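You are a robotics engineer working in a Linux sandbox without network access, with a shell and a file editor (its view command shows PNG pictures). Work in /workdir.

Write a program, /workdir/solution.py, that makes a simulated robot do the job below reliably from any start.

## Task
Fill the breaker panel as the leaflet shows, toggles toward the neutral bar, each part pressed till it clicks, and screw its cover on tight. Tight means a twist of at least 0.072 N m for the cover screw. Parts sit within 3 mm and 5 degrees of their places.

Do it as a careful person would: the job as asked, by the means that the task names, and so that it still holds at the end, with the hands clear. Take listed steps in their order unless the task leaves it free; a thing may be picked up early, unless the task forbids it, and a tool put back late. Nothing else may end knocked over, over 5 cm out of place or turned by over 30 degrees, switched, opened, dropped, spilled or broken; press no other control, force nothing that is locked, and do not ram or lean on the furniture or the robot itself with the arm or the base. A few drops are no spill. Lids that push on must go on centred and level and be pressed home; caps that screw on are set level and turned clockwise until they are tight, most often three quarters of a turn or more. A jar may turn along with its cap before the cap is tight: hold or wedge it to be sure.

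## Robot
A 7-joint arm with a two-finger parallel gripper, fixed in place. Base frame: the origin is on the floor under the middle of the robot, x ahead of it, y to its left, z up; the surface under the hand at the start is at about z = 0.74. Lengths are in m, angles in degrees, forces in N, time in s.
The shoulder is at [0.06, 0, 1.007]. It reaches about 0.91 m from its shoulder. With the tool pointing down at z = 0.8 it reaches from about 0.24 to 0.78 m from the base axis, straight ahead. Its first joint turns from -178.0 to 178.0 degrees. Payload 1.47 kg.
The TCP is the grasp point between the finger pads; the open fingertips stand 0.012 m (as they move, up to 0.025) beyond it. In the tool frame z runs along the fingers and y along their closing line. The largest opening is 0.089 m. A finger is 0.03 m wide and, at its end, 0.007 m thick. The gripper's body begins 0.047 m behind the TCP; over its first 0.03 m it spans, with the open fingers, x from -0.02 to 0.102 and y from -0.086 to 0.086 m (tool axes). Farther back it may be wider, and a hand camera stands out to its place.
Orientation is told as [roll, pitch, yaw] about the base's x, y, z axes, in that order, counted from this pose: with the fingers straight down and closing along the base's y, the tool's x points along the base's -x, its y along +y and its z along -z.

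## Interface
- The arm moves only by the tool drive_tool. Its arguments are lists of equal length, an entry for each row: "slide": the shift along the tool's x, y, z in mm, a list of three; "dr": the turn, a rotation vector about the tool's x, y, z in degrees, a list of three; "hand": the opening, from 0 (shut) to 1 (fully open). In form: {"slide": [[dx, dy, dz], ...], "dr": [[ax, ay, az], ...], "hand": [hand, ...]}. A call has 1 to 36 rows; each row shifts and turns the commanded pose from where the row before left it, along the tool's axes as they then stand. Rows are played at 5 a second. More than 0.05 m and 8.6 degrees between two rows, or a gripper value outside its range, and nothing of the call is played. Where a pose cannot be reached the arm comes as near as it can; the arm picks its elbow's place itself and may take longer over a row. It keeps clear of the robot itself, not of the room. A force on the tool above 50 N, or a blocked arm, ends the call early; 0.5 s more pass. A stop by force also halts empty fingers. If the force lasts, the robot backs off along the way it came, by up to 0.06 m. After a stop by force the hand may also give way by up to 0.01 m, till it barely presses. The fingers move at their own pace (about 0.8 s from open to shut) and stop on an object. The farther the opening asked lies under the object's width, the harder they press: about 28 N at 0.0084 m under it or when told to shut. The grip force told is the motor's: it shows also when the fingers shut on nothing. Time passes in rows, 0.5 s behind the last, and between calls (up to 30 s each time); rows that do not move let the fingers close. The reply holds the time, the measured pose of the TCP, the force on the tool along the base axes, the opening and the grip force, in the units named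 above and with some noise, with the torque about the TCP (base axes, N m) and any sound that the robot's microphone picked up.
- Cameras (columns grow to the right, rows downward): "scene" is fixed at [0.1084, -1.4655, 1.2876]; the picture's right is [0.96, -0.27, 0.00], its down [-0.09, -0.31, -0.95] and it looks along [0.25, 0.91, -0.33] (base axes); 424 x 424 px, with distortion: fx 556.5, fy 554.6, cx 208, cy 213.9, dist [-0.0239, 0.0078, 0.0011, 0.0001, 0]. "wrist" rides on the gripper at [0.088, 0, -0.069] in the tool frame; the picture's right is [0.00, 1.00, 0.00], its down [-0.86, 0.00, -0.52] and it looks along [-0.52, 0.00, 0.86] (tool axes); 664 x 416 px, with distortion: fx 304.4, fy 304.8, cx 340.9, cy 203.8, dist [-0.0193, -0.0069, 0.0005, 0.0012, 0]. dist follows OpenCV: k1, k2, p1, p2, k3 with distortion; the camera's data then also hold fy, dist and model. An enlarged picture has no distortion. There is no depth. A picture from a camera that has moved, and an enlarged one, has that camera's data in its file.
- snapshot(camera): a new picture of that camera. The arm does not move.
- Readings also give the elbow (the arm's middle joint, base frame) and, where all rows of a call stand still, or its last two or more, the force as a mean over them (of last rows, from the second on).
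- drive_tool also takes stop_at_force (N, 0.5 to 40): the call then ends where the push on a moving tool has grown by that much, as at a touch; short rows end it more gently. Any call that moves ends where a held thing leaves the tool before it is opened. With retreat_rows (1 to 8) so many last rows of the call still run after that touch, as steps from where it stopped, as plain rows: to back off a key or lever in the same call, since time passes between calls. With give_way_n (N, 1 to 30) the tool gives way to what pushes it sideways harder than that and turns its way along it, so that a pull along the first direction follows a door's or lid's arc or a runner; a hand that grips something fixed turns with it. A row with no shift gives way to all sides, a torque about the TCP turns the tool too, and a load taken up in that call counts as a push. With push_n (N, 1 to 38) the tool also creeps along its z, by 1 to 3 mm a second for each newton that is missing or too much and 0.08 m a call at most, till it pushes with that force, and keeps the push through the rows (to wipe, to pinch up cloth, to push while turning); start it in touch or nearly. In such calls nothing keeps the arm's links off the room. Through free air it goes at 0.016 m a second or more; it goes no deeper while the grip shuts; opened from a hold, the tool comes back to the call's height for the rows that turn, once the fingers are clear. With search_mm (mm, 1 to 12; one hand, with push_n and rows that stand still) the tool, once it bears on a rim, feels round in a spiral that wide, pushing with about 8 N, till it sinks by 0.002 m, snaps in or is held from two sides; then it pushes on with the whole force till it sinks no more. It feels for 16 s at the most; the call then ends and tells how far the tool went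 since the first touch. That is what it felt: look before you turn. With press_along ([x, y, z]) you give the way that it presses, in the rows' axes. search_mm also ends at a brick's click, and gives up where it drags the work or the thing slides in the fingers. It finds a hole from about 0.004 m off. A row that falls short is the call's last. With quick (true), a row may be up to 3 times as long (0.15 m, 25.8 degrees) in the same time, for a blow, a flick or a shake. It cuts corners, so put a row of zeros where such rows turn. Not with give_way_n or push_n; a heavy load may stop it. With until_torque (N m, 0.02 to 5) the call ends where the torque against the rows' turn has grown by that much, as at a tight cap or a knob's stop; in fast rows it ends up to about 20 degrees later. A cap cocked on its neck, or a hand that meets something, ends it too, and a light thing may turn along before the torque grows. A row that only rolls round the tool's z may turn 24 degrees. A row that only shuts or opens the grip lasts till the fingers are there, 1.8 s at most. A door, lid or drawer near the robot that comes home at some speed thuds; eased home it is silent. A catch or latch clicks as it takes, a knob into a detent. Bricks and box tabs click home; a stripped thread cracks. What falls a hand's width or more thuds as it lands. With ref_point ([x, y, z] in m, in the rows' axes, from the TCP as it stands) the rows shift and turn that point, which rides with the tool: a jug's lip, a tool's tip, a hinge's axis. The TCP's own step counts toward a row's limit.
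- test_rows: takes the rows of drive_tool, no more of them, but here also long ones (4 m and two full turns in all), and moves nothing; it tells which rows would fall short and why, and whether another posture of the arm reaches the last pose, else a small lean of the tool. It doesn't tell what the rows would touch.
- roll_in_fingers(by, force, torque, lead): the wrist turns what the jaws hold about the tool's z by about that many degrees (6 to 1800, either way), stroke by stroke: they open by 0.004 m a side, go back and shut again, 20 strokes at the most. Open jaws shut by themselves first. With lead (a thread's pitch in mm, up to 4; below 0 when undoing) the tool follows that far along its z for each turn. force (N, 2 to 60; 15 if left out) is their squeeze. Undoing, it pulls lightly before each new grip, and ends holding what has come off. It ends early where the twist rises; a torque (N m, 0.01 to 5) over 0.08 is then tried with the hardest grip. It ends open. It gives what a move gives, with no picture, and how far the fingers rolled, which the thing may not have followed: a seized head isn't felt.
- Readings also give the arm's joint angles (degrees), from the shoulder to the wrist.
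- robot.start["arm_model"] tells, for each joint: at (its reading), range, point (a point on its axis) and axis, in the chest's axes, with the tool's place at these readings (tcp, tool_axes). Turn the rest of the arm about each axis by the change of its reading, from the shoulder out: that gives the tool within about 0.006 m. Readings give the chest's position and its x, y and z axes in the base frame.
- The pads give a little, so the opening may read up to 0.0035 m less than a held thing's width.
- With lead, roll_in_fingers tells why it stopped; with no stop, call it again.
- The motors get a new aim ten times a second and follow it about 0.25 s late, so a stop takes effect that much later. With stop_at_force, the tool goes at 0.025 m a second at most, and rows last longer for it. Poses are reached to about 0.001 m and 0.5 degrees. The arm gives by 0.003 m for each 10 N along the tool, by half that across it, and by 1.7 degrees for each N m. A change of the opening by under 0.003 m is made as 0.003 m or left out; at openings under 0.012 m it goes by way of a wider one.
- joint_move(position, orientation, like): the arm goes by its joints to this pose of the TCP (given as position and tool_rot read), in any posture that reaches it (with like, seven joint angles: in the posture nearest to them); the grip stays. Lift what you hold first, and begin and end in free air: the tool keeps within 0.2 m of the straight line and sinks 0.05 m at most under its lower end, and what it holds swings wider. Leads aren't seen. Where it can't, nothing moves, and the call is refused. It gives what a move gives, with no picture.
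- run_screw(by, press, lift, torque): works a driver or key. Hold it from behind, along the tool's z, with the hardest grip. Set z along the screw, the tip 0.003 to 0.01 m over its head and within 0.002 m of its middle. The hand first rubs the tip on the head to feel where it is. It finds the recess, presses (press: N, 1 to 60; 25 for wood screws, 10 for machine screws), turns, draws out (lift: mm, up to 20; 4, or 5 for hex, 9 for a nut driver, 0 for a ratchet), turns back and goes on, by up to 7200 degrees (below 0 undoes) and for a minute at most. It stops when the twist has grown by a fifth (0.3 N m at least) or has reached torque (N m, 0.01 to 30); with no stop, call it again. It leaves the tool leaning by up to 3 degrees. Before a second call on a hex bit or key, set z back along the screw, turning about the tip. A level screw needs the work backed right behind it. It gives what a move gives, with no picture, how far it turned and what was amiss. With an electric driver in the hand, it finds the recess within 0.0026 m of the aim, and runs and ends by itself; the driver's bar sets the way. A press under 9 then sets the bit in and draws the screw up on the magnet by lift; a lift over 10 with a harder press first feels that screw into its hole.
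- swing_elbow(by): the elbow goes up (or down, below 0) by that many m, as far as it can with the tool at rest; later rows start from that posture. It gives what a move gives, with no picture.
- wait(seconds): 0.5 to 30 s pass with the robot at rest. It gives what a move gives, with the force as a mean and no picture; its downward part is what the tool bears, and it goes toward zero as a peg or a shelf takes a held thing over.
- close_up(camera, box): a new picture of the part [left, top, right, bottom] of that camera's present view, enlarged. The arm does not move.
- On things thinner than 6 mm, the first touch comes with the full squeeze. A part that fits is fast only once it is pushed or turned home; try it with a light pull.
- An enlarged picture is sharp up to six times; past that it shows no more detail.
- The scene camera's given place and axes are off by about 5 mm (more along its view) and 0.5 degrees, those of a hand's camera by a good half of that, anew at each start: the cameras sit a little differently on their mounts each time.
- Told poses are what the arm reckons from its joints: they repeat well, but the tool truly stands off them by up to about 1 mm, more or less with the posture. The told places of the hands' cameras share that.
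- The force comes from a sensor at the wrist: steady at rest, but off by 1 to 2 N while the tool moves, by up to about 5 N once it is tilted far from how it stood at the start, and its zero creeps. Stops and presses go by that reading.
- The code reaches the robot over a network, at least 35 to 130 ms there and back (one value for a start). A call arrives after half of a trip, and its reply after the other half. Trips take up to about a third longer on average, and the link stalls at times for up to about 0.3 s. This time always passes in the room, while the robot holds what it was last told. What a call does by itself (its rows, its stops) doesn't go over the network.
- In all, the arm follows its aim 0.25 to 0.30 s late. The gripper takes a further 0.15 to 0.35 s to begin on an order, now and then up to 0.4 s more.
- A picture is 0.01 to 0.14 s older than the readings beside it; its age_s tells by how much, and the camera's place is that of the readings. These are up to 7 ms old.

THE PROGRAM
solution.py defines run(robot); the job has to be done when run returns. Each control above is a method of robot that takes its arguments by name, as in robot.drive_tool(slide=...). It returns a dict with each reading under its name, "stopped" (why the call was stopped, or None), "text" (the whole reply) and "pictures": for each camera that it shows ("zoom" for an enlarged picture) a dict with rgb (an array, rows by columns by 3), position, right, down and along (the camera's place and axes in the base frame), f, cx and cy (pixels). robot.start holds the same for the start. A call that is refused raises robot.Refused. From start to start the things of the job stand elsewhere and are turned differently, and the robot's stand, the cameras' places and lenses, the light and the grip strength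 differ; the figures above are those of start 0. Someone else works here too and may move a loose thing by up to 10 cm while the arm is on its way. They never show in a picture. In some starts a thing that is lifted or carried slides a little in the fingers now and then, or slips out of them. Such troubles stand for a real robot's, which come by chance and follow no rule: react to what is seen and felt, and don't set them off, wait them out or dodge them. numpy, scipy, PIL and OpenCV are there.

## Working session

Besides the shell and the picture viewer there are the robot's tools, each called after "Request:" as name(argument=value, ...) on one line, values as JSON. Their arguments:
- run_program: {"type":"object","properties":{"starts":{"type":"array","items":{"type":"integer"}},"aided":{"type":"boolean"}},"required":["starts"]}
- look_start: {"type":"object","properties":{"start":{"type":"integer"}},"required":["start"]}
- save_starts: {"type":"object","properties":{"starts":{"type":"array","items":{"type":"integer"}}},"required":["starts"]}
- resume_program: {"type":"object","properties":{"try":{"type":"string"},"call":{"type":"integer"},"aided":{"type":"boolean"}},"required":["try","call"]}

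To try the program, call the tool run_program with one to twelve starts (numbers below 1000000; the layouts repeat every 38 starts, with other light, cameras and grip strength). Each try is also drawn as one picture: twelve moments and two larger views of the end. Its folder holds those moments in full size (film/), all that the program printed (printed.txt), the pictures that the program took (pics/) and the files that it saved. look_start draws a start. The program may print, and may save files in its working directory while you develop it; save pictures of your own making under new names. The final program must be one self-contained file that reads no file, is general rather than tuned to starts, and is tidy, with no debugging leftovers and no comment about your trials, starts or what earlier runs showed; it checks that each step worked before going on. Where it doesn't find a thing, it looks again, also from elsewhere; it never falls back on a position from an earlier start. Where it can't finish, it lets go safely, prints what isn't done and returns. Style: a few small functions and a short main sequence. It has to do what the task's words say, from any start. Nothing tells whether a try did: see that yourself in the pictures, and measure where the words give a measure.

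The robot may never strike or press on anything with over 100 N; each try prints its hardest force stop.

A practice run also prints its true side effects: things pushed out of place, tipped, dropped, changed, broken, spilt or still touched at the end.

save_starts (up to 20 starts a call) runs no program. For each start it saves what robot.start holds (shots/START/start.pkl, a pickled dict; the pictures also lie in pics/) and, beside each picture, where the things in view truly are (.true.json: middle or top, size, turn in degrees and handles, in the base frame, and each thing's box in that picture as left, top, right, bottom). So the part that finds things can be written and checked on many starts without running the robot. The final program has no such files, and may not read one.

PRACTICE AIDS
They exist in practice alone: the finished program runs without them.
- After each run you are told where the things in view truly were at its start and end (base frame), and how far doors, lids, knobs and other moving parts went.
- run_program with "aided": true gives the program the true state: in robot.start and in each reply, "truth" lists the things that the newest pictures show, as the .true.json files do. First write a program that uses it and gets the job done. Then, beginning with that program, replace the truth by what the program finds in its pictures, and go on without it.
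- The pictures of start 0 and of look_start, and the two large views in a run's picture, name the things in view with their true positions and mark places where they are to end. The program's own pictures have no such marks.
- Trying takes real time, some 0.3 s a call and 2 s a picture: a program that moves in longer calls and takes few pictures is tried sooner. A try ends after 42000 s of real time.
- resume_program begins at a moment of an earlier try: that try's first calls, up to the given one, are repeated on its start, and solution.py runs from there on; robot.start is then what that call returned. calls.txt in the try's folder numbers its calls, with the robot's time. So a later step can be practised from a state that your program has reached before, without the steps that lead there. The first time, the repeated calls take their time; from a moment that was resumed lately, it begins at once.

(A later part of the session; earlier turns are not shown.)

Request:
resume_program(try="023_start13", call=28)

```text
start 13: the program crashed; ended at 72 s after 18 calls; force stops 0; side effects: none; picture: runs/024_start13/film.png
truly, at the start (base frame, m): panel cover middle [0.11, 0.619, 0.75], turned 117.0 degrees; fifteen amp breaker middle [0.517, 0.081, 0.752], turned -32.0 degrees; twenty amp breaker middle [0.279, 0.324, 0.752], turned 45.0 degrees; thirty amp breaker middle [0.588, -0.028, 0.752], turned 59.0 degrees; blank filler middle [0.38, 0.209, 0.752], turned -172.0 degrees; twenty amp breaker middle [0.619, 0.191, 0.752], turned -171.0 degrees; fifteen amp breaker middle [0.808, 0.06, 0.752], turned 82.0 degrees; twenty amp breaker middle [0.48, 0.192, 0.752], turned -45.0 degrees; neutral bar middle [0.399, 0.722, 0.746], turned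 88.0 degrees; cover screw middle [0.628, 0.03, 0.743], turned -172.0 degrees; cover screw middle [0.601, 0.05, 0.743], turned -121.0 degrees
truly, at the end (base frame, m): panel cover middle [0.11, 0.619, 0.75], turned 117.0 degrees; fifteen amp breaker middle [0.51, 0.059, 0.776], turned -150.0 degrees; twenty amp breaker middle [0.279, 0.324, 0.752], turned 45.0 degrees; thirty amp breaker middle [0.588, -0.028, 0.752], turned 59.0 degrees; blank filler middle [0.38, 0.209, 0.752], turned -172.0 degrees; twenty amp breaker middle [0.619, 0.191, 0.752], turned -171.0 degrees; fifteen amp breaker middle [0.808, 0.06, 0.752], turned 82.0 degrees; twenty amp breaker middle [0.48, 0.192, 0.752], turned -45.0 degrees; neutral bar middle [0.399, 0.722, 0.746], turned 88.0 degrees; cover screw middle [0.628, 0.03, 0.743], turned -172.0 degrees; cover screw middle [0.601, 0.05, 0.743], turned -121.0 degrees; cross screwdriver middle [0.678, 0.277, 0.755], turned -56.0 degrees
{'stopped': None, 'text': 'every row is in reach', 'every row is in reach': '', 'pictures': {}}
{'stopped': None, 'text': 'would fall short: row 3, 4 (row 3: joint 7 at its end (1 is at the shoulder); short by 0.0 m and 66.0 degrees; another posture of the arm reaches the last pose)', 'would fall short': 'row 3, 4 (row 3: joint 7 at its end (1 is at the shoulder); short by 0.0 m and 66.0 degrees; another posture of the arm reaches the last pose)', 'pictures': {}}
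{'stopped': None, 'text': 'would fall short: row 2 (row 2: the arm is stretched; short by 0.57 m and 0.0 degrees; no clear posture reaches the last pose from here)', 'would fall short': 'row 2 (row 2: the arm is stretched; short by 0.57 m and 0.0 degrees; no clear posture reaches the last pose from here)', 'pictures': {}}
Traceback (most recent call last):
  File "solution.py", line 1291, in run
    fetch(b, 'blue', pinches([0, 0, 53], [1, 0, 0], 38, [7], [5], angles=[0], rolls=[180]))
    ~~~~~^^^^^^^^^^^^^^^^^^^^^^^^^^^^^^^^^^^^^^^^^^^^^^^^^^^^^^^^^^^^^^^^^^^^^^^^^^^^^^^^^^
  File "solution.py", line 1156, in fetch
    take(bench, thing, grip)
    ~~~~^^^^^^^^^^^^^^^^^^^^
  File "solution.py", line 1267, in g
    try: r=f(*a,**k)
           ~^^^^^^^^
  File "solution.py", line 1101, in take
    bench.hover(thing.pose @ grip.pose, backed_off)
    ~~~~~~~~~~~^^^^^^^^^^^^^^^^^^^^^^^^^^^^^^^^^^^^
  File "solution.py", line 862, in hover
    self.arm.travel(joints, self.obstacles())
    ~~~~~~~~~~~~~~~^^^^^^^^^^^^^^^^^^^^^^^^^^
  File "solution.py", line 826, in travel
    raise Trouble("no clear way for the arm")
<run_path>.Trouble: no clear way for the arm
```

```bash
cd /workdir; wc -l src/*.py dev/*.py; cat build.sh
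```

```text
   95 src/a_geom.py
  191 src/b_shapes.py
  399 src/c_vision.py
  141 src/d_arm.py
  106 src/e_bench.py
  241 src/f_handling.py
   53 src/g_job.py
   97 dev/arm1.py
   39 dev/base0.py
   55 dev/debug.py
   13 dev/exp0.py
   16 dev/exp1.py
   32 dev/kin0.py
   51 dev/lib.py
   13 dev/look0.py
   10 dev/m1.py
   14 dev/m2.py
   55 dev/meas1.py
   33 dev/meas2.py
   14 dev/mont.py
    5 dev/show.py
   12 dev/survey.py
   23 dev/t_dims.py
   19 dev/t_panel.py
   26 dev/t_plan.py
   15 dev/t_scr.py
   27 dev/t_spot.py
   14 dev/util.py
   14 dev/x.py
 1823 total
#!/bin/sh
# build.sh [extra files]: concatenates src/*.py and the extras into solution.py
cat src/*.py "$@" > solution.py
python3 -m py_compile solution.py
```

```bash
cd /workdir; cat src/a_geom.py src/b_shapes.py
```

```text
"""Fills a breaker panel as its leaflet shows and screws the cover on.

Lengths are in millimetres, angles in degrees; a pose is a 4x4 matrix in the base frame.
"""
import collections
import contextlib
import functools
import itertools

import cv2
import numpy as np
from scipy import ndimage
from scipy.optimize import least_squares
from scipy.spatial import ConvexHull
from scipy.spatial.transform import Rotation

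TABLE = 740.0
UP = np.array([0.0, 0.0, 1.0])


class Trouble(Exception):
    """A step did not work."""


# ---------------------------------------------------------------- geometry

def unit(v):
    return np.asarray(v, float) / np.linalg.norm(v)


def cross(a, b):
    return a[..., [1, 2, 0]] * b[..., [2, 0, 1]] - a[..., [2, 0, 1]] * b[..., [1, 2, 0]]


def shift(x=0.0, y=0.0, z=0.0):
    T = np.eye(4)
    T[:3, 3] = x, y, z
    return T


def turn(x=0.0, y=0.0, z=0.0):
    """The pose turned by a rotation vector."""
    T = np.eye(4)
    T[:3, :3] = cv2.Rodrigues(np.radians([float(x), float(y), float(z)]))[0]
    return T


def motion(six):
    return shift(*six[:3]) @ turn(*six[3:])


def frame(origin, y, z):
    """The pose at origin with its z axis along z and its y axis nearest to y."""
    T = shift(*origin)
    T[:3, 2] = unit(z)
    T[:3, 0] = unit(np.cross(y, z))
    T[:3, 1] = np.cross(T[:3, 2], T[:3, 0])
    return T


def inv(T):
    return np.linalg.inv(T)


def at(T, points):
    return np.asarray(points, float) @ T[:3, :3].T + T[:3, 3]


def rotvec(T):
    return np.degrees(Rotation.from_matrix(T[:3, :3]).as_rotvec())


def heading(v):
    return np.degrees(np.arctan2(v[1], v[0]))


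def gap(A, B):
    """Distance and angle between two poses."""
    return np.linalg.norm(A[:3, 3] - B[:3, 3]), np.linalg.norm(rotvec(inv(A) @ B))


def between(A, B, step=40.0, angle=8.0):
    """Poses on the straight way from A (left out) to B."""
    length, swing = gap(A, B)
    n = max(1, int(np.ceil(max(length / step, swing / angle))))
    spin, way = rotvec(inv(A) @ B), B[:3, 3] - A[:3, 3]
    return [shift(*way * k / n) @ A @ turn(*spin * k / n) for k in range(1, n + 1)]


DOWN = turn(y=180)


def tip_reach(width):
    """How far the fingertips stand beyond the TCP at an opening."""
    return np.sqrt(55.0 ** 2 - (width / 2 - 9.0) ** 2) - 30.0


# ---------------------------------------------------------------- shapes

def pieces(lines, length):
    """Cuts lines into pieces; gives their middles, half lengths as vectors and line numbers."""
    way = lines[:, 1] - lines[:, 0]
    count = np.ceil(np.linalg.norm(way, axis=1) / length).astype(int)
    line = np.repeat(np.arange(len(lines)), count)
    part = (np.concatenate([np.arange(n) for n in count]) + 0.5) / count[line]
    return lines[line, 0] + way[line] * part[:, None], way[line] / count[line, None] / 2, line


class Solid:
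    """A convex body with its face planes and its edges."""

    def __init__(self, corners, dark=False):
        self.corners, self.dark = np.array(corners, float), dark
        hull = ConvexHull(self.corners)
        self.planes = np.unique(hull.equations.round(5), axis=0)
        ends, normals = [], []
        for i, neighbours in enumerate(hull.neighbors):
            for k, j in enumerate(neighbours):
                if j > i and hull.equations[i, :3] @ hull.equations[j, :3] < 0.9999:
                    ends.append(self.corners[np.delete(hull.simplices[i], k)])
                    normals.append(hull.equations[[i, j], :3])
        self.ends, self.normals = np.array(ends), np.array(normals)
        self.points = np.vstack([self.corners, pieces(self.ends, 6)[0]])


class Shape:
    """Solids, and the lines to look for if these are not the solids' own edges."""

    def __init__(self, solids, lines=None):
        self.solids, self.lines = solids, None if lines is None else np.array(lines, float)
        self.corners = np.vstack([s.corners for s in solids])
        self.middle = (self.corners.min(0) + self.corners.max(0)) / 2
        self.radius = np.linalg.norm(self.corners - self.middle, axis=1).max()
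        self.planes = np.vstack([s.planes for s in solids])
        self.firsts = np.cumsum([0] + [len(s.planes) for s in solids[:-1]])
        self.ends = np.vstack([s.ends for s in solids])
        self.normals = np.vstack([s.normals for s in solids])
        self.points = np.vstack([s.points for s in solids])

    def distance(self, points):
        """How far each point lies outside, at least."""
        heights = points @ self.planes[:, :3].T + self.planes[:, 3]
        return np.maximum.reduceat(heights, self.firsts, axis=1).min(1)

    def hides(self, points, eye):
        """Which points the eye cannot see because of this shape."""
        height = points @ self.planes[:, :3].T + self.planes[:, 3] + 0.25
        rise = (eye - points) @ self.planes[:, :3].T + 1e-9
        enter = np.maximum.reduceat(np.where(rise < 0, -height / rise, 0), self.firsts, axis=1)
        leave = np.minimum.reduceat(np.where(rise > 0, -height / rise, 1), self.firsts, axis=1)
        return (np.maximum(enter, 0) < np.minimum(leave, 1)).any(1)

    def outline(self, eye):
        """The lines that show from the eye: creases and contours."""
        if self.lines is not None:
            return self.lines
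        facing = np.einsum("efk,ek->ef", self.normals, eye - self.ends[:, 0]) > 0
        crease = (self.normals[:, 0] * self.normals[:, 1]).sum(1) < 0.9
        return self.ends[(facing[:, 0] != facing[:, 1]) | (facing[:, 0] & crease)]


def cuboid(x, y, z, dark=False):
    """Each extent is a pair of limits, or one number for as much to either side."""
    return Solid(list(itertools.product(*[(-e, e) if np.isscalar(e) else e for e in (x, y, z)])), dark)


def ring(radius, z, x=0.0, y=0.0, n=16):
    angles = np.arange(n) * 2 * np.pi / n
    return np.c_[x + radius * np.cos(angles), y + radius * np.sin(angles), np.full(n, z)]


def lathe(*profile, n=16):
    return Solid(np.vstack([ring(radius, z, n=n) for radius, z in profile]))


def loop(corners):
    return list(zip(corners, np.roll(corners, 1, axis=0)))


def rectangle(x, y, z):
    return np.array([[x[0], y[0], z], [x[1], y[0], z], [x[1], y[1], z], [x[0], y[1], z]], float)


# The panel's frame lies on the table under the middle socket: x away from the neutral bar, y along the row.
LEAFLET_ORDER = ("blue", "red", "green", "white", "red", "blue", "red")
SLOTS = 25.4 * np.arange(3, -4, -1)
FLOOR, SOCKET, RIM, LID, POST, TROUGH = 4.0, 6.5, 52.0, 55.0, 109.0, -78.0
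CONTACTS = [rectangle((-15, 15), (y - 6, y + 6), SOCKET) for y in SLOTS]
PANEL = Shape(
    [cuboid((-120, -117), 125, (0, RIM)), cuboid((67, 70), 125, (0, RIM)),
     cuboid((-120, 70), (122, 125), (0, RIM)), cuboid((-120, 70), (-125, -122), (0, RIM)),
     cuboid(11, (98, 122), (0, RIM)), cuboid(11, (-122, -98), (0, RIM)),
     cuboid((-120, 70), 125, (0, FLOOR)), cuboid(34, 90, (0, SOCKET - 0.1)),
     cuboid((30.5, 33.5), 90, (0, 11.5)), cuboid((-33.5, -30.5), 90, (0, 11.5)),
     *[cuboid(33, (y - 2, y + 2), (0, 11.5)) for y in 25.4 * np.arange(-3.5, 4)],
     cuboid((TROUGH - 9.5, TROUGH + 9.5), 53.5, (0, 22.5)),
     cuboid((-36, -14), (125, 146), (0, 12)), cuboid((-36, -14), (-146, -125), (0, 12))],
    [line for corners in CONTACTS + [rectangle((-11, 11), (y - 11, y + 11), RIM) for y in (POST, -POST)]
     for line in loop(corners)])

# The cover's frame is the panel's when it is on, lifted to the rim.
LABELS = [rectangle((27.5, 44), (y - 10.7, y + 10.7), 3.1) for y in SLOTS]
HANDLE = -37.0
COVER = Shape(
    [cuboid((-120, -20), 125, (0, 3)), cuboid((20, 70), 125, (0, 3)),
     cuboid(20, (89.7, 125), (0, 3)), cuboid(20, (-125, -89.7), (0, 3)),
     cuboid((HANDLE - 6, HANDLE + 6), 24, (3, 21), dark=True)],
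    [line for corners in LABELS + [rectangle((-119.7, 70), (-124.8, 124.8), 3),
                                   rectangle((-20, 20), (-89.7, 89.7), 3)]
     for line in loop(corners)])

# A breaker stands on its frame's origin as in the panel, its toggle toward -x.
BLANK = Shape([cuboid(29.5, 9.3, (0, 6.3), dark=True), cuboid(35.6, 11.9, (6.3, 30), dark=True),
               cuboid(35.6, 11.9, (30, 44.9)),
               Solid(np.vstack([rectangle((-x, x), (-y, y), z)
                                for x, y, z in ((19, 12.25, 44.9), (19, 12.25, 59.5), (17.5, 10.75, 61))]))])
BREAKER = Shape(BLANK.solids + [Solid([[x + lean, y, z] for x in (-8.3, -2.3) for y in (-5.6, 5.6)
                                       for lean, z in ((0, 61), (-4.1, 70.8))], dark=True)])
BAR = Shape([cuboid(6, 50, 8)] + [Solid(np.vstack([ring(2.7, z, y=y, n=8) for z in (8, 11)]))
                                  for y in 12.0 * np.arange(-3.5, 4)])
# A screw's frame lies in the middle of its head, the shank along -z.
SCREW = Shape([lathe((4.5, -2), (4.5, 0.8), (3.5, 2)), lathe((1.6, -16), (2.4, -15.2), (2.4, -2))])
LEAFLET = Shape([Solid([[x, y, z] for y in (-210, 210) for x, z in ((0, 0), (153, 265), (158, 265), (193, 0))])],
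                loop(np.array([[0, -210, 1], [0, 210, 1], [153, 210, 265], [153, -210, 265]])))

Kind = collections.namedtuple("Kind", "shape colour rests")
UPRIGHT, ON_SIDE = [np.eye(4)], [turn(x=90), turn(x=-90)]
KINDS = {"leaflet": Kind(LEAFLET, "white", UPRIGHT), "cover": Kind(COVER, "white", UPRIGHT),
         **{colour: Kind(BREAKER, colour, UPRIGHT + ON_SIDE) for colour in ("red", "blue", "green")},
         "white": Kind(BLANK, "white", UPRIGHT + ON_SIDE[:1]),
         "bar": Kind(BAR, "white", UPRIGHT + [turn(y=90)]),
         "screw": Kind(SCREW, "white", [turn(y=80)])}
WRIST = Shape([lathe((30, -55), (55, -25), (55, 25), (30, 55), n=6)])


@functools.lru_cache(maxsize=None)
def hand_shape(opening):
    """The gripper with its camera and the last link, in the tool frame."""
    half, tip = opening / 2, tip_reach(opening)
    solids = [Solid([[x * s, y, z] for s in (1, -1) for y in (53, -53) for x, z in ((24, -43), (38, -150))]),
              cuboid((-58, -30), 20, (-122, -78)), lathe((45, -150), (45, -295), n=8),
              Solid([[x, y, z] for y in (14, -14) for x, z in ((74, -78), (95, -58), (108, -85), (35, -128))])]
    for s in (1, -1):
        link = ((half, tip - 50), (half + 17, tip - 38), (56 + 0.74 * half, -32 - 0.66 * half), (50, -92))
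        solids += [cuboid(16, sorted((s * half, s * (half + 7))), (tip - 10, tip)),
                   cuboid(16, sorted((s * half, s * (half + 14))), (tip - 50, tip - 10)),
                   Solid([[x, s * y, z] for x in (8, -8) for y, z in link])]
    return Shape(solids)


class Thing:
    def __init__(self, kind, shape, pose):
        self.kind, self.shape, self.pose = kind, shape, pose

    @property
    def middle(self):
        return at(self.pose, self.shape.middle)

    def moved(self, by):
        return Thing(self.kind, self.shape, by @ self.pose)

    def turned(self, angle):
        return self.moved(shift(*self.middle) @ turn(z=angle) @ shift(*-self.middle))


def resting(kind, rest, place):
    """A thing that lies turned by rest, its middle over the place."""
    shape = KINDS[kind].shape
    lowest = np.r_[at(rest, shape.middle)[:2], at(rest, shape.corners)[:, 2].min()]
    return Thing(kind, shape, shift(*place - lowest) @ rest)


def hand_at(pose, opening):
    return Thing("hand", hand_shape(round(opening)), pose)


def clearance(mover, obstacles, enough=30.0, table=True):
    """The least gap between a thing and the table or the obstacles, if it is less than enough."""
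    points = at(mover.pose, mover.shape.points)
    least = min(enough, points[:, 2].min() - TABLE) if table else enough
    for other in obstacles:
        near = np.linalg.norm(points - other.middle, axis=1) < other.shape.radius + enough
        if near.any():
            least = min(least, other.shape.distance(at(inv(other.pose), points[near])).min(),
                        mover.shape.distance(at(inv(mover.pose) @ other.pose, other.shape.corners)).min())
    return least
```

```bash
cd /workdir; cat src/c_vision.py
```

```text
# ---------------------------------------------------------------- pictures

def ramp(values, none, full):
    return np.clip((values - none) / (full - none), 0, 1)


class View:
    """A picture of the wrist camera; fix corrects the camera's told place."""

    def __init__(self, picture, fix, hand):
        self.told = frame(np.multiply(picture["position"], 1000), picture["down"], picture["along"])
        self.fix, self.hand = fix, hand
        self.f, self.centre = picture["f"], np.array([picture["cx"], picture["cy"]])
        self.rgb = np.ascontiguousarray(picture["rgb"], np.float32)
        self.smooth = cv2.GaussianBlur(self.rgb, (0, 0), 0.9)
        self.light = cv2.GaussianBlur((self.rgb / 255) ** 2, (0, 0), 0.9)
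        self.size = np.array(self.rgb.shape[1::-1])

    @property
    def pose(self):
        return self.told @ self.fix

    @property
    def eye(self):
        return self.pose[:3, 3]

    def pixels(self, points):
        p = at(inv(self.pose), points)
        return p[..., :2] / np.maximum(p[..., 2:], 1) * self.f + self.centre

    def ground(self, pixels, z):
        """Where the rays through the pixels meet the level z."""
        flat = (np.asarray(pixels, float) - self.centre) / self.f
        rays = np.concatenate([flat, np.ones_like(flat[..., :1])], -1) @ self.pose[:3, :3].T
        return self.eye + rays * (z - self.eye[2]) / np.minimum(rays[..., 2:], -1e-3)

    def scale(self, points):
        """Pixels to a millimetre there."""
        return self.f / at(inv(self.pose), points)[..., 2]

    def cover(self, things, margin=0, above=0):
        """Mask of the pixels that the things take up, without their parts that end under a level."""
        mask = np.zeros(self.rgb.shape[:2], np.uint8)
        for thing in things:
            for solid in thing.shape.solids:
                points = at(thing.pose, solid.points)
                points = points[at(inv(self.pose), points)[:, 2] > 12]
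                if len(points) and points[:, 2].max() > above:
                    hull = cv2.convexHull(self.pixels(points).round().astype(np.int32))
                    cv2.fillConvexPoly(mask, hull, 1)
                    if margin:
                        width = 2 * margin * self.scale(points.mean(0))
                        cv2.polylines(mask, [hull], True, 1, int(np.clip(width, 1, 200)))
        return mask > 0

    def free(self):
        """Mask of the pixels that the fingers leave free."""
        return ~self.cover([self.hand], 1.5)

    def tones(self):
        """For each colour a picture of how surely a pixel has it, judged against the table's wood."""
        red, green, blue = np.log(self.smooth + 12).transpose(2, 0, 1)
        wood = (np.abs(red - green - 0.2) < 0.12) & (np.abs(green - blue - 0.35) < 0.16)
        wood_red, wood_yellow = (np.median(c[wood]) if wood.mean() > 0.1 else usual
                                 for c, usual in ((red - green, 0.18), (green - blue, 0.3)))
        redder, yellower = red - green - wood_red, green - blue - wood_yellow
        light = green - np.percentile(green[self.free], 85)
        tones = {"red": ramp(redder, 0.15, 0.3) * ramp(yellower - 0.4 * redder, -0.05, -0.15),
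                 "blue": ramp(yellower, -0.45, -0.6),
                 "green": ramp(redder, -0.35, -0.5) * ramp(yellower, -0.3, -0.15)}
        plain = np.clip(1 - sum(tones.values()), 0, 1)
        grey = ramp(yellower, -0.1, -0.17) * plain
        tones["dark"] = np.maximum(grey * ramp(light, -0.4, -0.6), plain * ramp(light, -1.1, -1.4))
        tones["white"] = grey * ramp(light, -0.7, -0.45)
        tones["wood"] = np.clip(1 - sum(tones.values()), 0, 1)
        return {name: tone * self.free for name, tone in tones.items()}

    def sample(self, image, pixels):
        grid = np.asarray(pixels, np.float32)
        flat = grid.reshape(len(grid), -1, 2)
        values = cv2.remap(np.asarray(image, np.float32), flat, None, cv2.INTER_LINEAR)
        return values.reshape(grid.shape[:-1] + np.shape(image)[2:])

    def sees(self, points, things=()):
        if not len(points):
            return np.zeros(0, bool)
        seen = self.sample(self.free, self.pixels(points)) > 0.99
        for thing in things:
            back = inv(thing.pose)
            seen &= ~thing.shape.hides(at(back, points), at(back, self.eye))
        return seen


def edge_pieces(view, thing, others):
    """The visible pieces of a thing's outline, in its own frame."""
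    lines = thing.shape.outline(at(inv(thing.pose), view.eye))
    middles, halves, _ = pieces(lines, 7)
    seen = view.sees(at(thing.pose, middles), [thing, *others])
    return middles[seen], halves[seen]


def edges_near(view, middles, halves, span):
    """The edge within span of each piece: its pixel, the direction across it, and its strength up to 1."""
    pixels = view.pixels(middles)
    along = view.pixels(middles + halves) - pixels
    across = along[:, ::-1] * [1, -1] / (np.linalg.norm(along, axis=1, keepdims=True) + 1e-9)
    scale = view.scale(middles.mean(0))
    stride = max(0.5, scale / 8)
    count = int(np.ceil(span * scale / stride))
    offsets = np.arange(-count - 3, count + 4) * stride
    grid = (pixels[:, None, None] + along[:, None, None] * np.linspace(-0.8, 0.8, 7)[:, None]
            + across[:, None, None] * offsets[:, None, None])
    colours = view.sample(view.light, grid).mean(2)
    step = np.linalg.norm(colours[:, 4:] - colours[:, :-4], axis=2)
    low, peak, high = step[:, :-2], step[:, 1:-1], step[:, 2:]
    contrast = (peak >= np.maximum(low, high)) * peak / (colours[:, 3:-3].mean(2) + 0.02)
    places = offsets[3:-3] + stride * np.clip((high - low) / (4 * peak - 2 * low - 2 * high + 1e-9), -0.5, 0.5)
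    best = np.arange(len(pixels)), (np.sqrt(contrast) * np.exp(-0.5 * (places / offsets[-2]) ** 2)).argmax(1)
    return pixels + across * places[best][:, None], across, ramp(contrast[best], 0, 0.45)


def edge_quality(views, thing, others=(), span=0.8):
    """The share of a thing's visible outline that the pictures bear out."""
    shares = []
    for view in views:
        middles, halves = edge_pieces(view, thing, others)
        if len(middles) >= 6:
            shares += list(edges_near(view, at(thing.pose, middles), halves @ thing.pose[:3, :3].T, span)[2])
    return np.mean(shares) if shares else 0.0


def fit(thing, views, slack, others=(), spans=(4, 2, 1), axes=None):
    """Moves a thing till its outline lies on the pictures' edges, and tells how well it does.

    slack tells how far it may shift along and turn about the axes (the base's if None).
    """
    slack = np.array(slack, float)
    loose, x = np.nonzero(slack)[0], np.zeros(6)
    pivot, first = shift(*thing.middle), thing.pose
    pivot[:3, :3] = np.eye(3) if axes is None else axes[:3, :3]

    def apply(values):
        x[loose] = values
        thing.pose = pivot @ motion(x) @ inv(pivot) @ first

    def misfit(values):
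        apply(values)
        parts = [((view.pixels(at(thing.pose, middles)) - found) * across).sum(1) * weight
                 for view, middles, found, across, weight in matches]
        return np.concatenate(parts + [values / slack[loose]])

    for span in spans:
        matches = []
        for view in views:
            middles, halves = edge_pieces(view, thing, others)
            if len(middles) >= 6:
                found, across, strength = edges_near(view, at(thing.pose, middles), halves @ thing.pose[:3, :3].T, span)
                matches.append((view, middles, found, across, strength / view.scale(thing.middle) / (0.3 * span)))
        apply(least_squares(misfit, x[loose], loss="cauchy", x_scale=slack[loose], max_nfev=15).x)
    return edge_quality(views, thing, others)


ON_TABLE = (10, 10, 0, 0, 0, 10)


def likeness_at(view, thing, maps, zoom, reach):
    """Slides a drawing of the thing over the maps; gives the best likeness and the shift in pixels."""
    eye = at(inv(thing.pose), view.eye)
    pad = int(np.clip(1.5 * thing.shape.radius * view.scale(thing.middle) * zoom, 8, 80)) + 4
    corner = (view.pixels(thing.middle) * zoom).round().astype(int) - pad
    drawing = np.zeros((2 * pad + 1, 2 * pad + 1, 2), np.float32)
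    for solid in sorted(thing.shape.solids, key=lambda s: -np.linalg.norm(s.corners.mean(0) - eye)):
        outline = (view.pixels(at(thing.pose, solid.corners)) * zoom - corner) * 16
        cv2.fillConvexPoly(drawing, cv2.convexHull(outline.astype(np.int32)), (not solid.dark, solid.dark), shift=4)
    halo = cv2.dilate(drawing.max(2), np.ones((7, 7)))[..., None]
    side = 2 * (pad + reach) + 1
    window = cv2.warpAffine(maps, np.c_[np.eye(2), reach - corner], (side, side))
    scores = (cv2.matchTemplate(window, drawing, cv2.TM_CCORR)
              - cv2.matchTemplate(np.maximum(window, 0), halo - drawing, cv2.TM_CCORR) * 0.6)
    _, best, _, where = cv2.minMaxLoc(scores / (drawing.sum() + 1))
    return best, (np.array(where) - reach) / zoom


def match(view, guess, mask, reach, headings):
    """Turns a guess by each of the headings and slides it; gives the thing that fits best, and its likeness."""
    zoom = min(1.0, 28 / guess.shape.radius / view.scale(guess.middle))
    maps = (1.4 * np.dstack([view.tones[KINDS[guess.kind].colour], view.tones["dark"]]) - 0.4) * mask[..., None]
    maps = cv2.warpAffine(cv2.GaussianBlur(maps, (0, 0), 0.4 / zoom), np.eye(2, 3) * zoom,
                          (view.size * zoom).astype(int))
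    guesses = [guess.turned(angle) for angle in headings]
    for keep, step in ((4, 4), (2, 2), (1, 0)):
        found = []
        for thing in guesses:
            likeness, offset = likeness_at(view, thing, maps, zoom, int(reach * view.scale(guess.middle) * zoom) + 2)
            middle = view.ground(view.pixels(thing.middle) + offset, thing.middle[2])
            found.append((thing.moved(shift(*middle - thing.middle)), likeness))
        found, reach = sorted(found, key=lambda pair: -pair[1])[:keep], reach / 3
        guesses = [thing.turned(side * step) for thing, _ in found for side in (-1, 0, 1)]
    return found[0]


def blobs(view, mask, least):
    """Patches of the mask of at least so many square millimetres: their areas and places on the table."""
    _, _, stats, middles = cv2.connectedComponentsWithStats(mask.astype(np.uint8))
    for area, middle in zip(stats[1:, cv2.CC_STAT_AREA], middles[1:]):
        place = view.ground(middle, TABLE + 12)
        if area >= least * view.scale(place) ** 2:
            yield area / view.scale(place) ** 2, place - 12 * UP


def spot(views, kind, others, table, near=None):
    """The best thing of a kind that the views show on the table among the others, or None."""
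    shape, colour, rests = KINDS[kind]
    masks = [view.free & view.cover([table]) & ~view.cover(others, 2) for view in views]
    seeds = [(area, place, view, mask) for view, mask in zip(views, masks)
             for area, place in blobs(view, (view.tones[colour] > 0.5) & mask, shape.radius ** 2 / 10)]
    seeds.sort(key=lambda seed: -seed[0] if near is None else np.linalg.norm(seed[1] - near) - seed[0] / 30)
    best, most = None, 1.6
    for _, place, view, mask in seeds[:6]:
        for rest in rests:
            thing, likeness = match(view, resting(kind, rest, place), mask, 0.7 * shape.radius, range(0, 360, 12))
            if likeness > 0.2:
                quality = fit(thing, views, ON_TABLE, others, spans=(5, 3, 1.5))
                if likeness + 2 * quality > most:
                    best, most = thing, likeness + 2 * quality
        if most > 2.2:
            break
    return best


def ripple(view, bar):
    """How plainly the view shows the row of studs where the bar has it."""
    ys = np.arange(-48, 48, 0.5)
    points = at(bar.pose, [[[x, y, z] for y in ys] for x in (-2, 0, 2) for z in (9, 10.5)])
    greys = view.sample(np.log(view.smooth + 30), view.pixels(points))
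    waves = [np.abs(np.exp(2j * np.pi * ys / pitch) @ greys) / len(ys) for pitch in (12, 6)]
    return np.linalg.norm(waves, axis=(0, 2)).mean()


def rolled_by_studs(view, bar, others):
    """Of the ways that a bar can lie along its line, the one that the view bears out."""
    line = frame([0, 0, 0], bar.pose[:3, 1], UP)
    options = [resting("bar", line @ turn(y=roll), [*bar.middle[:2], TABLE]) for roll in (0, 90, -90, 180)]
    for option in options:
        fit(option, [view], (4, 4, 0, 0, 0, 2), others)
    return options[np.argmax([ripple(view, option) for option in options[:3]] + [0.06])]


def leaflet_in(view, panel):
    """The leaflet that stands behind the panel."""
    guess = Thing("leaflet", LEAFLET, panel.pose @ shift(180, 20))
    leaflet, _ = match(view, guess, view.free & ~view.cover([panel]), 90, range(-12, 13, 4))
    return leaflet if fit(leaflet, [view], ON_TABLE, [panel], spans=(12, 6, 3, 1.5)) > 0.6 else None


def table_in(views, panel):
    """The part of the table top that was seen, as the room over it."""
    chart = Chart(panel.pose, (-450, 400), (-750, 750), 4.0)
    wood = chart.draw(views, lambda view: view.tones["wood"])[0] > 0.5
    corners = chart.points[ndimage.binary_opening(wood, np.ones((16, 16)))]
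    corners = corners[ConvexHull(corners[:, :2]).vertices]
    return Thing("table", Shape([Solid(np.vstack([corners, corners + 30 * UP]))]), np.eye(4))


def inset(table, points):
    """How far each point lies inside the table's edge."""
    sides = table.shape.planes[np.abs(table.shape.planes[:, 2]) < 0.5]
    return -(points @ sides[:, :3].T + sides[:, 3]).max(1)


def clutter_in(views, panel, known, table):
    """Whatever else lies on the table, as rows of blocks that are about as high as they are wide."""
    def busy(view):
        grey = np.log(view.smooth[..., 1] + 40)
        return (np.abs(grey - cv2.GaussianBlur(grey, (0, 0), 2)) > 0.028) & ~view.cover(known, 8)

    chart = Chart(shift(z=8) @ panel.pose, (-450, 400), (-750, 750), 1.5)
    mask = chart.draw(views, busy)[0] > 0.5
    mask[mask] = inset(table, chart.points[mask]) > 10
    patches, count = ndimage.label(ndimage.binary_closing(mask, np.ones((7, 7))))
    for number in range(1, count + 1):
        points = chart.points[patches == number]
        along = np.linalg.svd(points - points.mean(0), full_matrices=False)[2][0]
        pose = frame([*points.mean(0)[:2], TABLE], along, UP)
        x, y, _ = at(inv(pose), points).T
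        if np.ptp(y) > 40 and np.ptp(x) > 14:
            slices = [np.abs(y - middle) < 11 for middle in np.arange(y.min() + 10, y.max() + 10, 20)]
            yield Thing("clutter", Shape([cuboid((x[s].min() - 1, x[s].max() + 1), (y[s].min() - 1, y[s].max() + 1),
                                                 (0, np.clip(np.ptp(x[s]), 18, 32))) for s in slices]), pose)


def specks(chart, views, others, margin, above=0):
    """How much each cell of a chart stands out from the lines and areas around it."""
    total, count = np.zeros(chart.points.shape[:2]), np.zeros(chart.points.shape[:2])
    lines = [np.ones(size, np.uint8) for size in ((1, int(10 / chart.cell) * 2 + 1), (int(10 / chart.cell) * 2 + 1, 1))]
    for view in views:
        pixels = view.pixels(chart.points)
        image = view.sample(np.log(view.smooth[..., 2] + 30), pixels)
        opened = np.maximum(*[cv2.morphologyEx(image, cv2.MORPH_OPEN, line) for line in lines])
        closed = np.minimum(*[cv2.morphologyEx(image, cv2.MORPH_CLOSE, line) for line in lines])
        seen = view.sample(view.free & ~view.cover(others, margin, above), pixels) > 0.99
        total, count = total + seen * (closed - opened), count + seen
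    return total / np.maximum(count, 1)


def screws_in(views, panel, known, table):
    """The specks on the table that may be screws, the plainest first."""
    chart = Chart(shift(z=4) @ panel.pose, (-300, 300), (-750, 750), 1.5)
    scores = cv2.GaussianBlur(specks(chart, views, known, 8), (0, 0), 2)
    peaks = (scores == ndimage.maximum_filter(scores, 11)) & (scores > 0.12)
    places = chart.points[peaks][np.argsort(-scores[peaks])] - 4 * UP
    return [resting("screw", KINDS["screw"].rests[0], place)
            for place in places[inset(table, places) > 5][:5]]


class Chart:
    """A level grid of cells for views from above; rows run along its frame's y, columns along x."""

    def __init__(self, pose, x, y, cell):
        self.pose, self.cell = pose @ shift(x[0], y[0]), cell
        xs, ys = np.meshgrid(np.arange(0, x[1] - x[0], cell), np.arange(0, y[1] - y[0], cell))
        self.points = at(self.pose, np.dstack([xs, ys, 0 * xs]))

    def cells(self, points):
        return at(inv(self.pose), points)[..., :2] / self.cell

    def draw(self, views, image_of):
        """Takes each cell from the view that looks most steeply onto it; also tells which were seen."""
        chart, nearest = None, np.full(self.points.shape[:2], np.inf)
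        for view in views:
            pixels = view.pixels(self.points)
            values = view.sample(image_of(view), pixels)
            off = np.linalg.norm((self.points - view.eye)[..., :2], axis=2)
            take = (view.sample(view.free, pixels) > 0.99) & (off < nearest)
            chart = np.zeros_like(values) if chart is None else chart
            chart[take], nearest[take] = values[take], off[take]
        return chart, np.isfinite(nearest)

    def match(self, image, patches, headings):
        """The pose and likeness where a drawing of coloured patches, the first the largest, fits best."""
        middle, best = patches[0][0].mean(0) * [1, 1, 0], (None, -1.0)
        half = np.ceil(np.ptp(patches[0][0], axis=0)[:2] / 2 / self.cell).astype(int)
        drawing = np.zeros((2 * half[1] + 1, 2 * half[0] + 1, 3), np.float32)
        drawing[:] = patches[0][1]
        for corners, colour in patches[1:]:
            outline = ((corners - middle)[:, :2] / self.cell + half) * 16
            cv2.fillConvexPoly(drawing, outline.round().astype(np.int32), colour, shift=4)
        side = int(np.hypot(*image.shape[:2]))
        for angle in headings:
            warp = cv2.getRotationMatrix2D((image.shape[1] / 2, image.shape[0] / 2), float(angle), 1)
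            warp[:, 2] += (side - np.array(image.shape[1::-1])) / 2
            turned = cv2.warpAffine(image, warp, (side, side))
            _, likeness, _, corner = cv2.minMaxLoc(cv2.matchTemplate(turned, drawing, cv2.TM_CCOEFF_NORMED))
            if likeness > best[1]:
                x, y = cv2.invertAffineTransform(warp) @ [*(corner + half), 1] * self.cell
                best = self.pose @ shift(x, y) @ turn(z=angle) @ shift(*-middle), likeness
        return best


def panel_in(view, near=None):
    """The panel's pose by its row of copper contacts, or None."""
    if near is None:
        chart, headings = Chart(shift(z=TABLE + SOCKET), (100, 850), (-600, 700), 3.0), range(0, 180, 4)
    else:
        chart, headings = Chart(near @ shift(z=SOCKET), (-70, 70), (-135, 135), 1.0), range(-6, 7, 2)
    image, _ = chart.draw([view], lambda v: v.smooth)
    warmth = np.clip(image[..., :1] - image[..., 2:], 0, None).repeat(3, axis=2)
    patches = [(rectangle((-33, 33), (-92, 92), 0), (0, 0, 0))] + [(c, (1, 1, 1)) for c in CONTACTS]
    pose, likeness = chart.match(warmth, patches, headings)
    if likeness < 0.55:
        return None
    trough, bare = (view.sample(view.smooth, view.pixels(at(pose, [[x, y, 17] for y in range(-40, 41, 10)]))).mean()
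                    for x in (TROUGH, -TROUGH))
    return shift(z=-SOCKET) @ pose @ turn(z=180 if near is None and trough > bare else 0)


def calibrate(panel, views):
    """Fits the panel's pose and the camera's true place to the views; tells the misfit that is left."""
    marks = np.vstack([rectangle((-30, 30), (-85, 85), SOCKET), [[0, POST, RIM], [0, -POST, RIM]]])
    first, sightings = panel.pose, []
    for view in views:
        seen = Thing("panel", PANEL, panel_in(view, first))
        if seen.pose is not None and fit(seen, [view], (5, 5, 8, 1, 1, 2), spans=(3, 2, 1, 0.6)) > 0.85:
            sightings.append((view, view.pixels(at(seen.pose, marks))))
    if len(sightings) < 4:
        return np.inf

    def misfit(x):
        panel.pose = first @ motion([*x[:3], 0, 0, x[3]])
        views[0].fix[:] = motion(x[4:])
        parts = [(view.pixels(at(panel.pose, marks)) - pixels).ravel() / view.scale(panel.middle)
                 for view, pixels in sightings]
        return np.concatenate(parts + [0.6 * x[2:3], 0.6 * x[4:] / [2, 2, 4, 0.3, 0.3, 0.3]])

    return np.sqrt(np.mean(misfit(least_squares(misfit, np.zeros(10)).x) ** 2))
```

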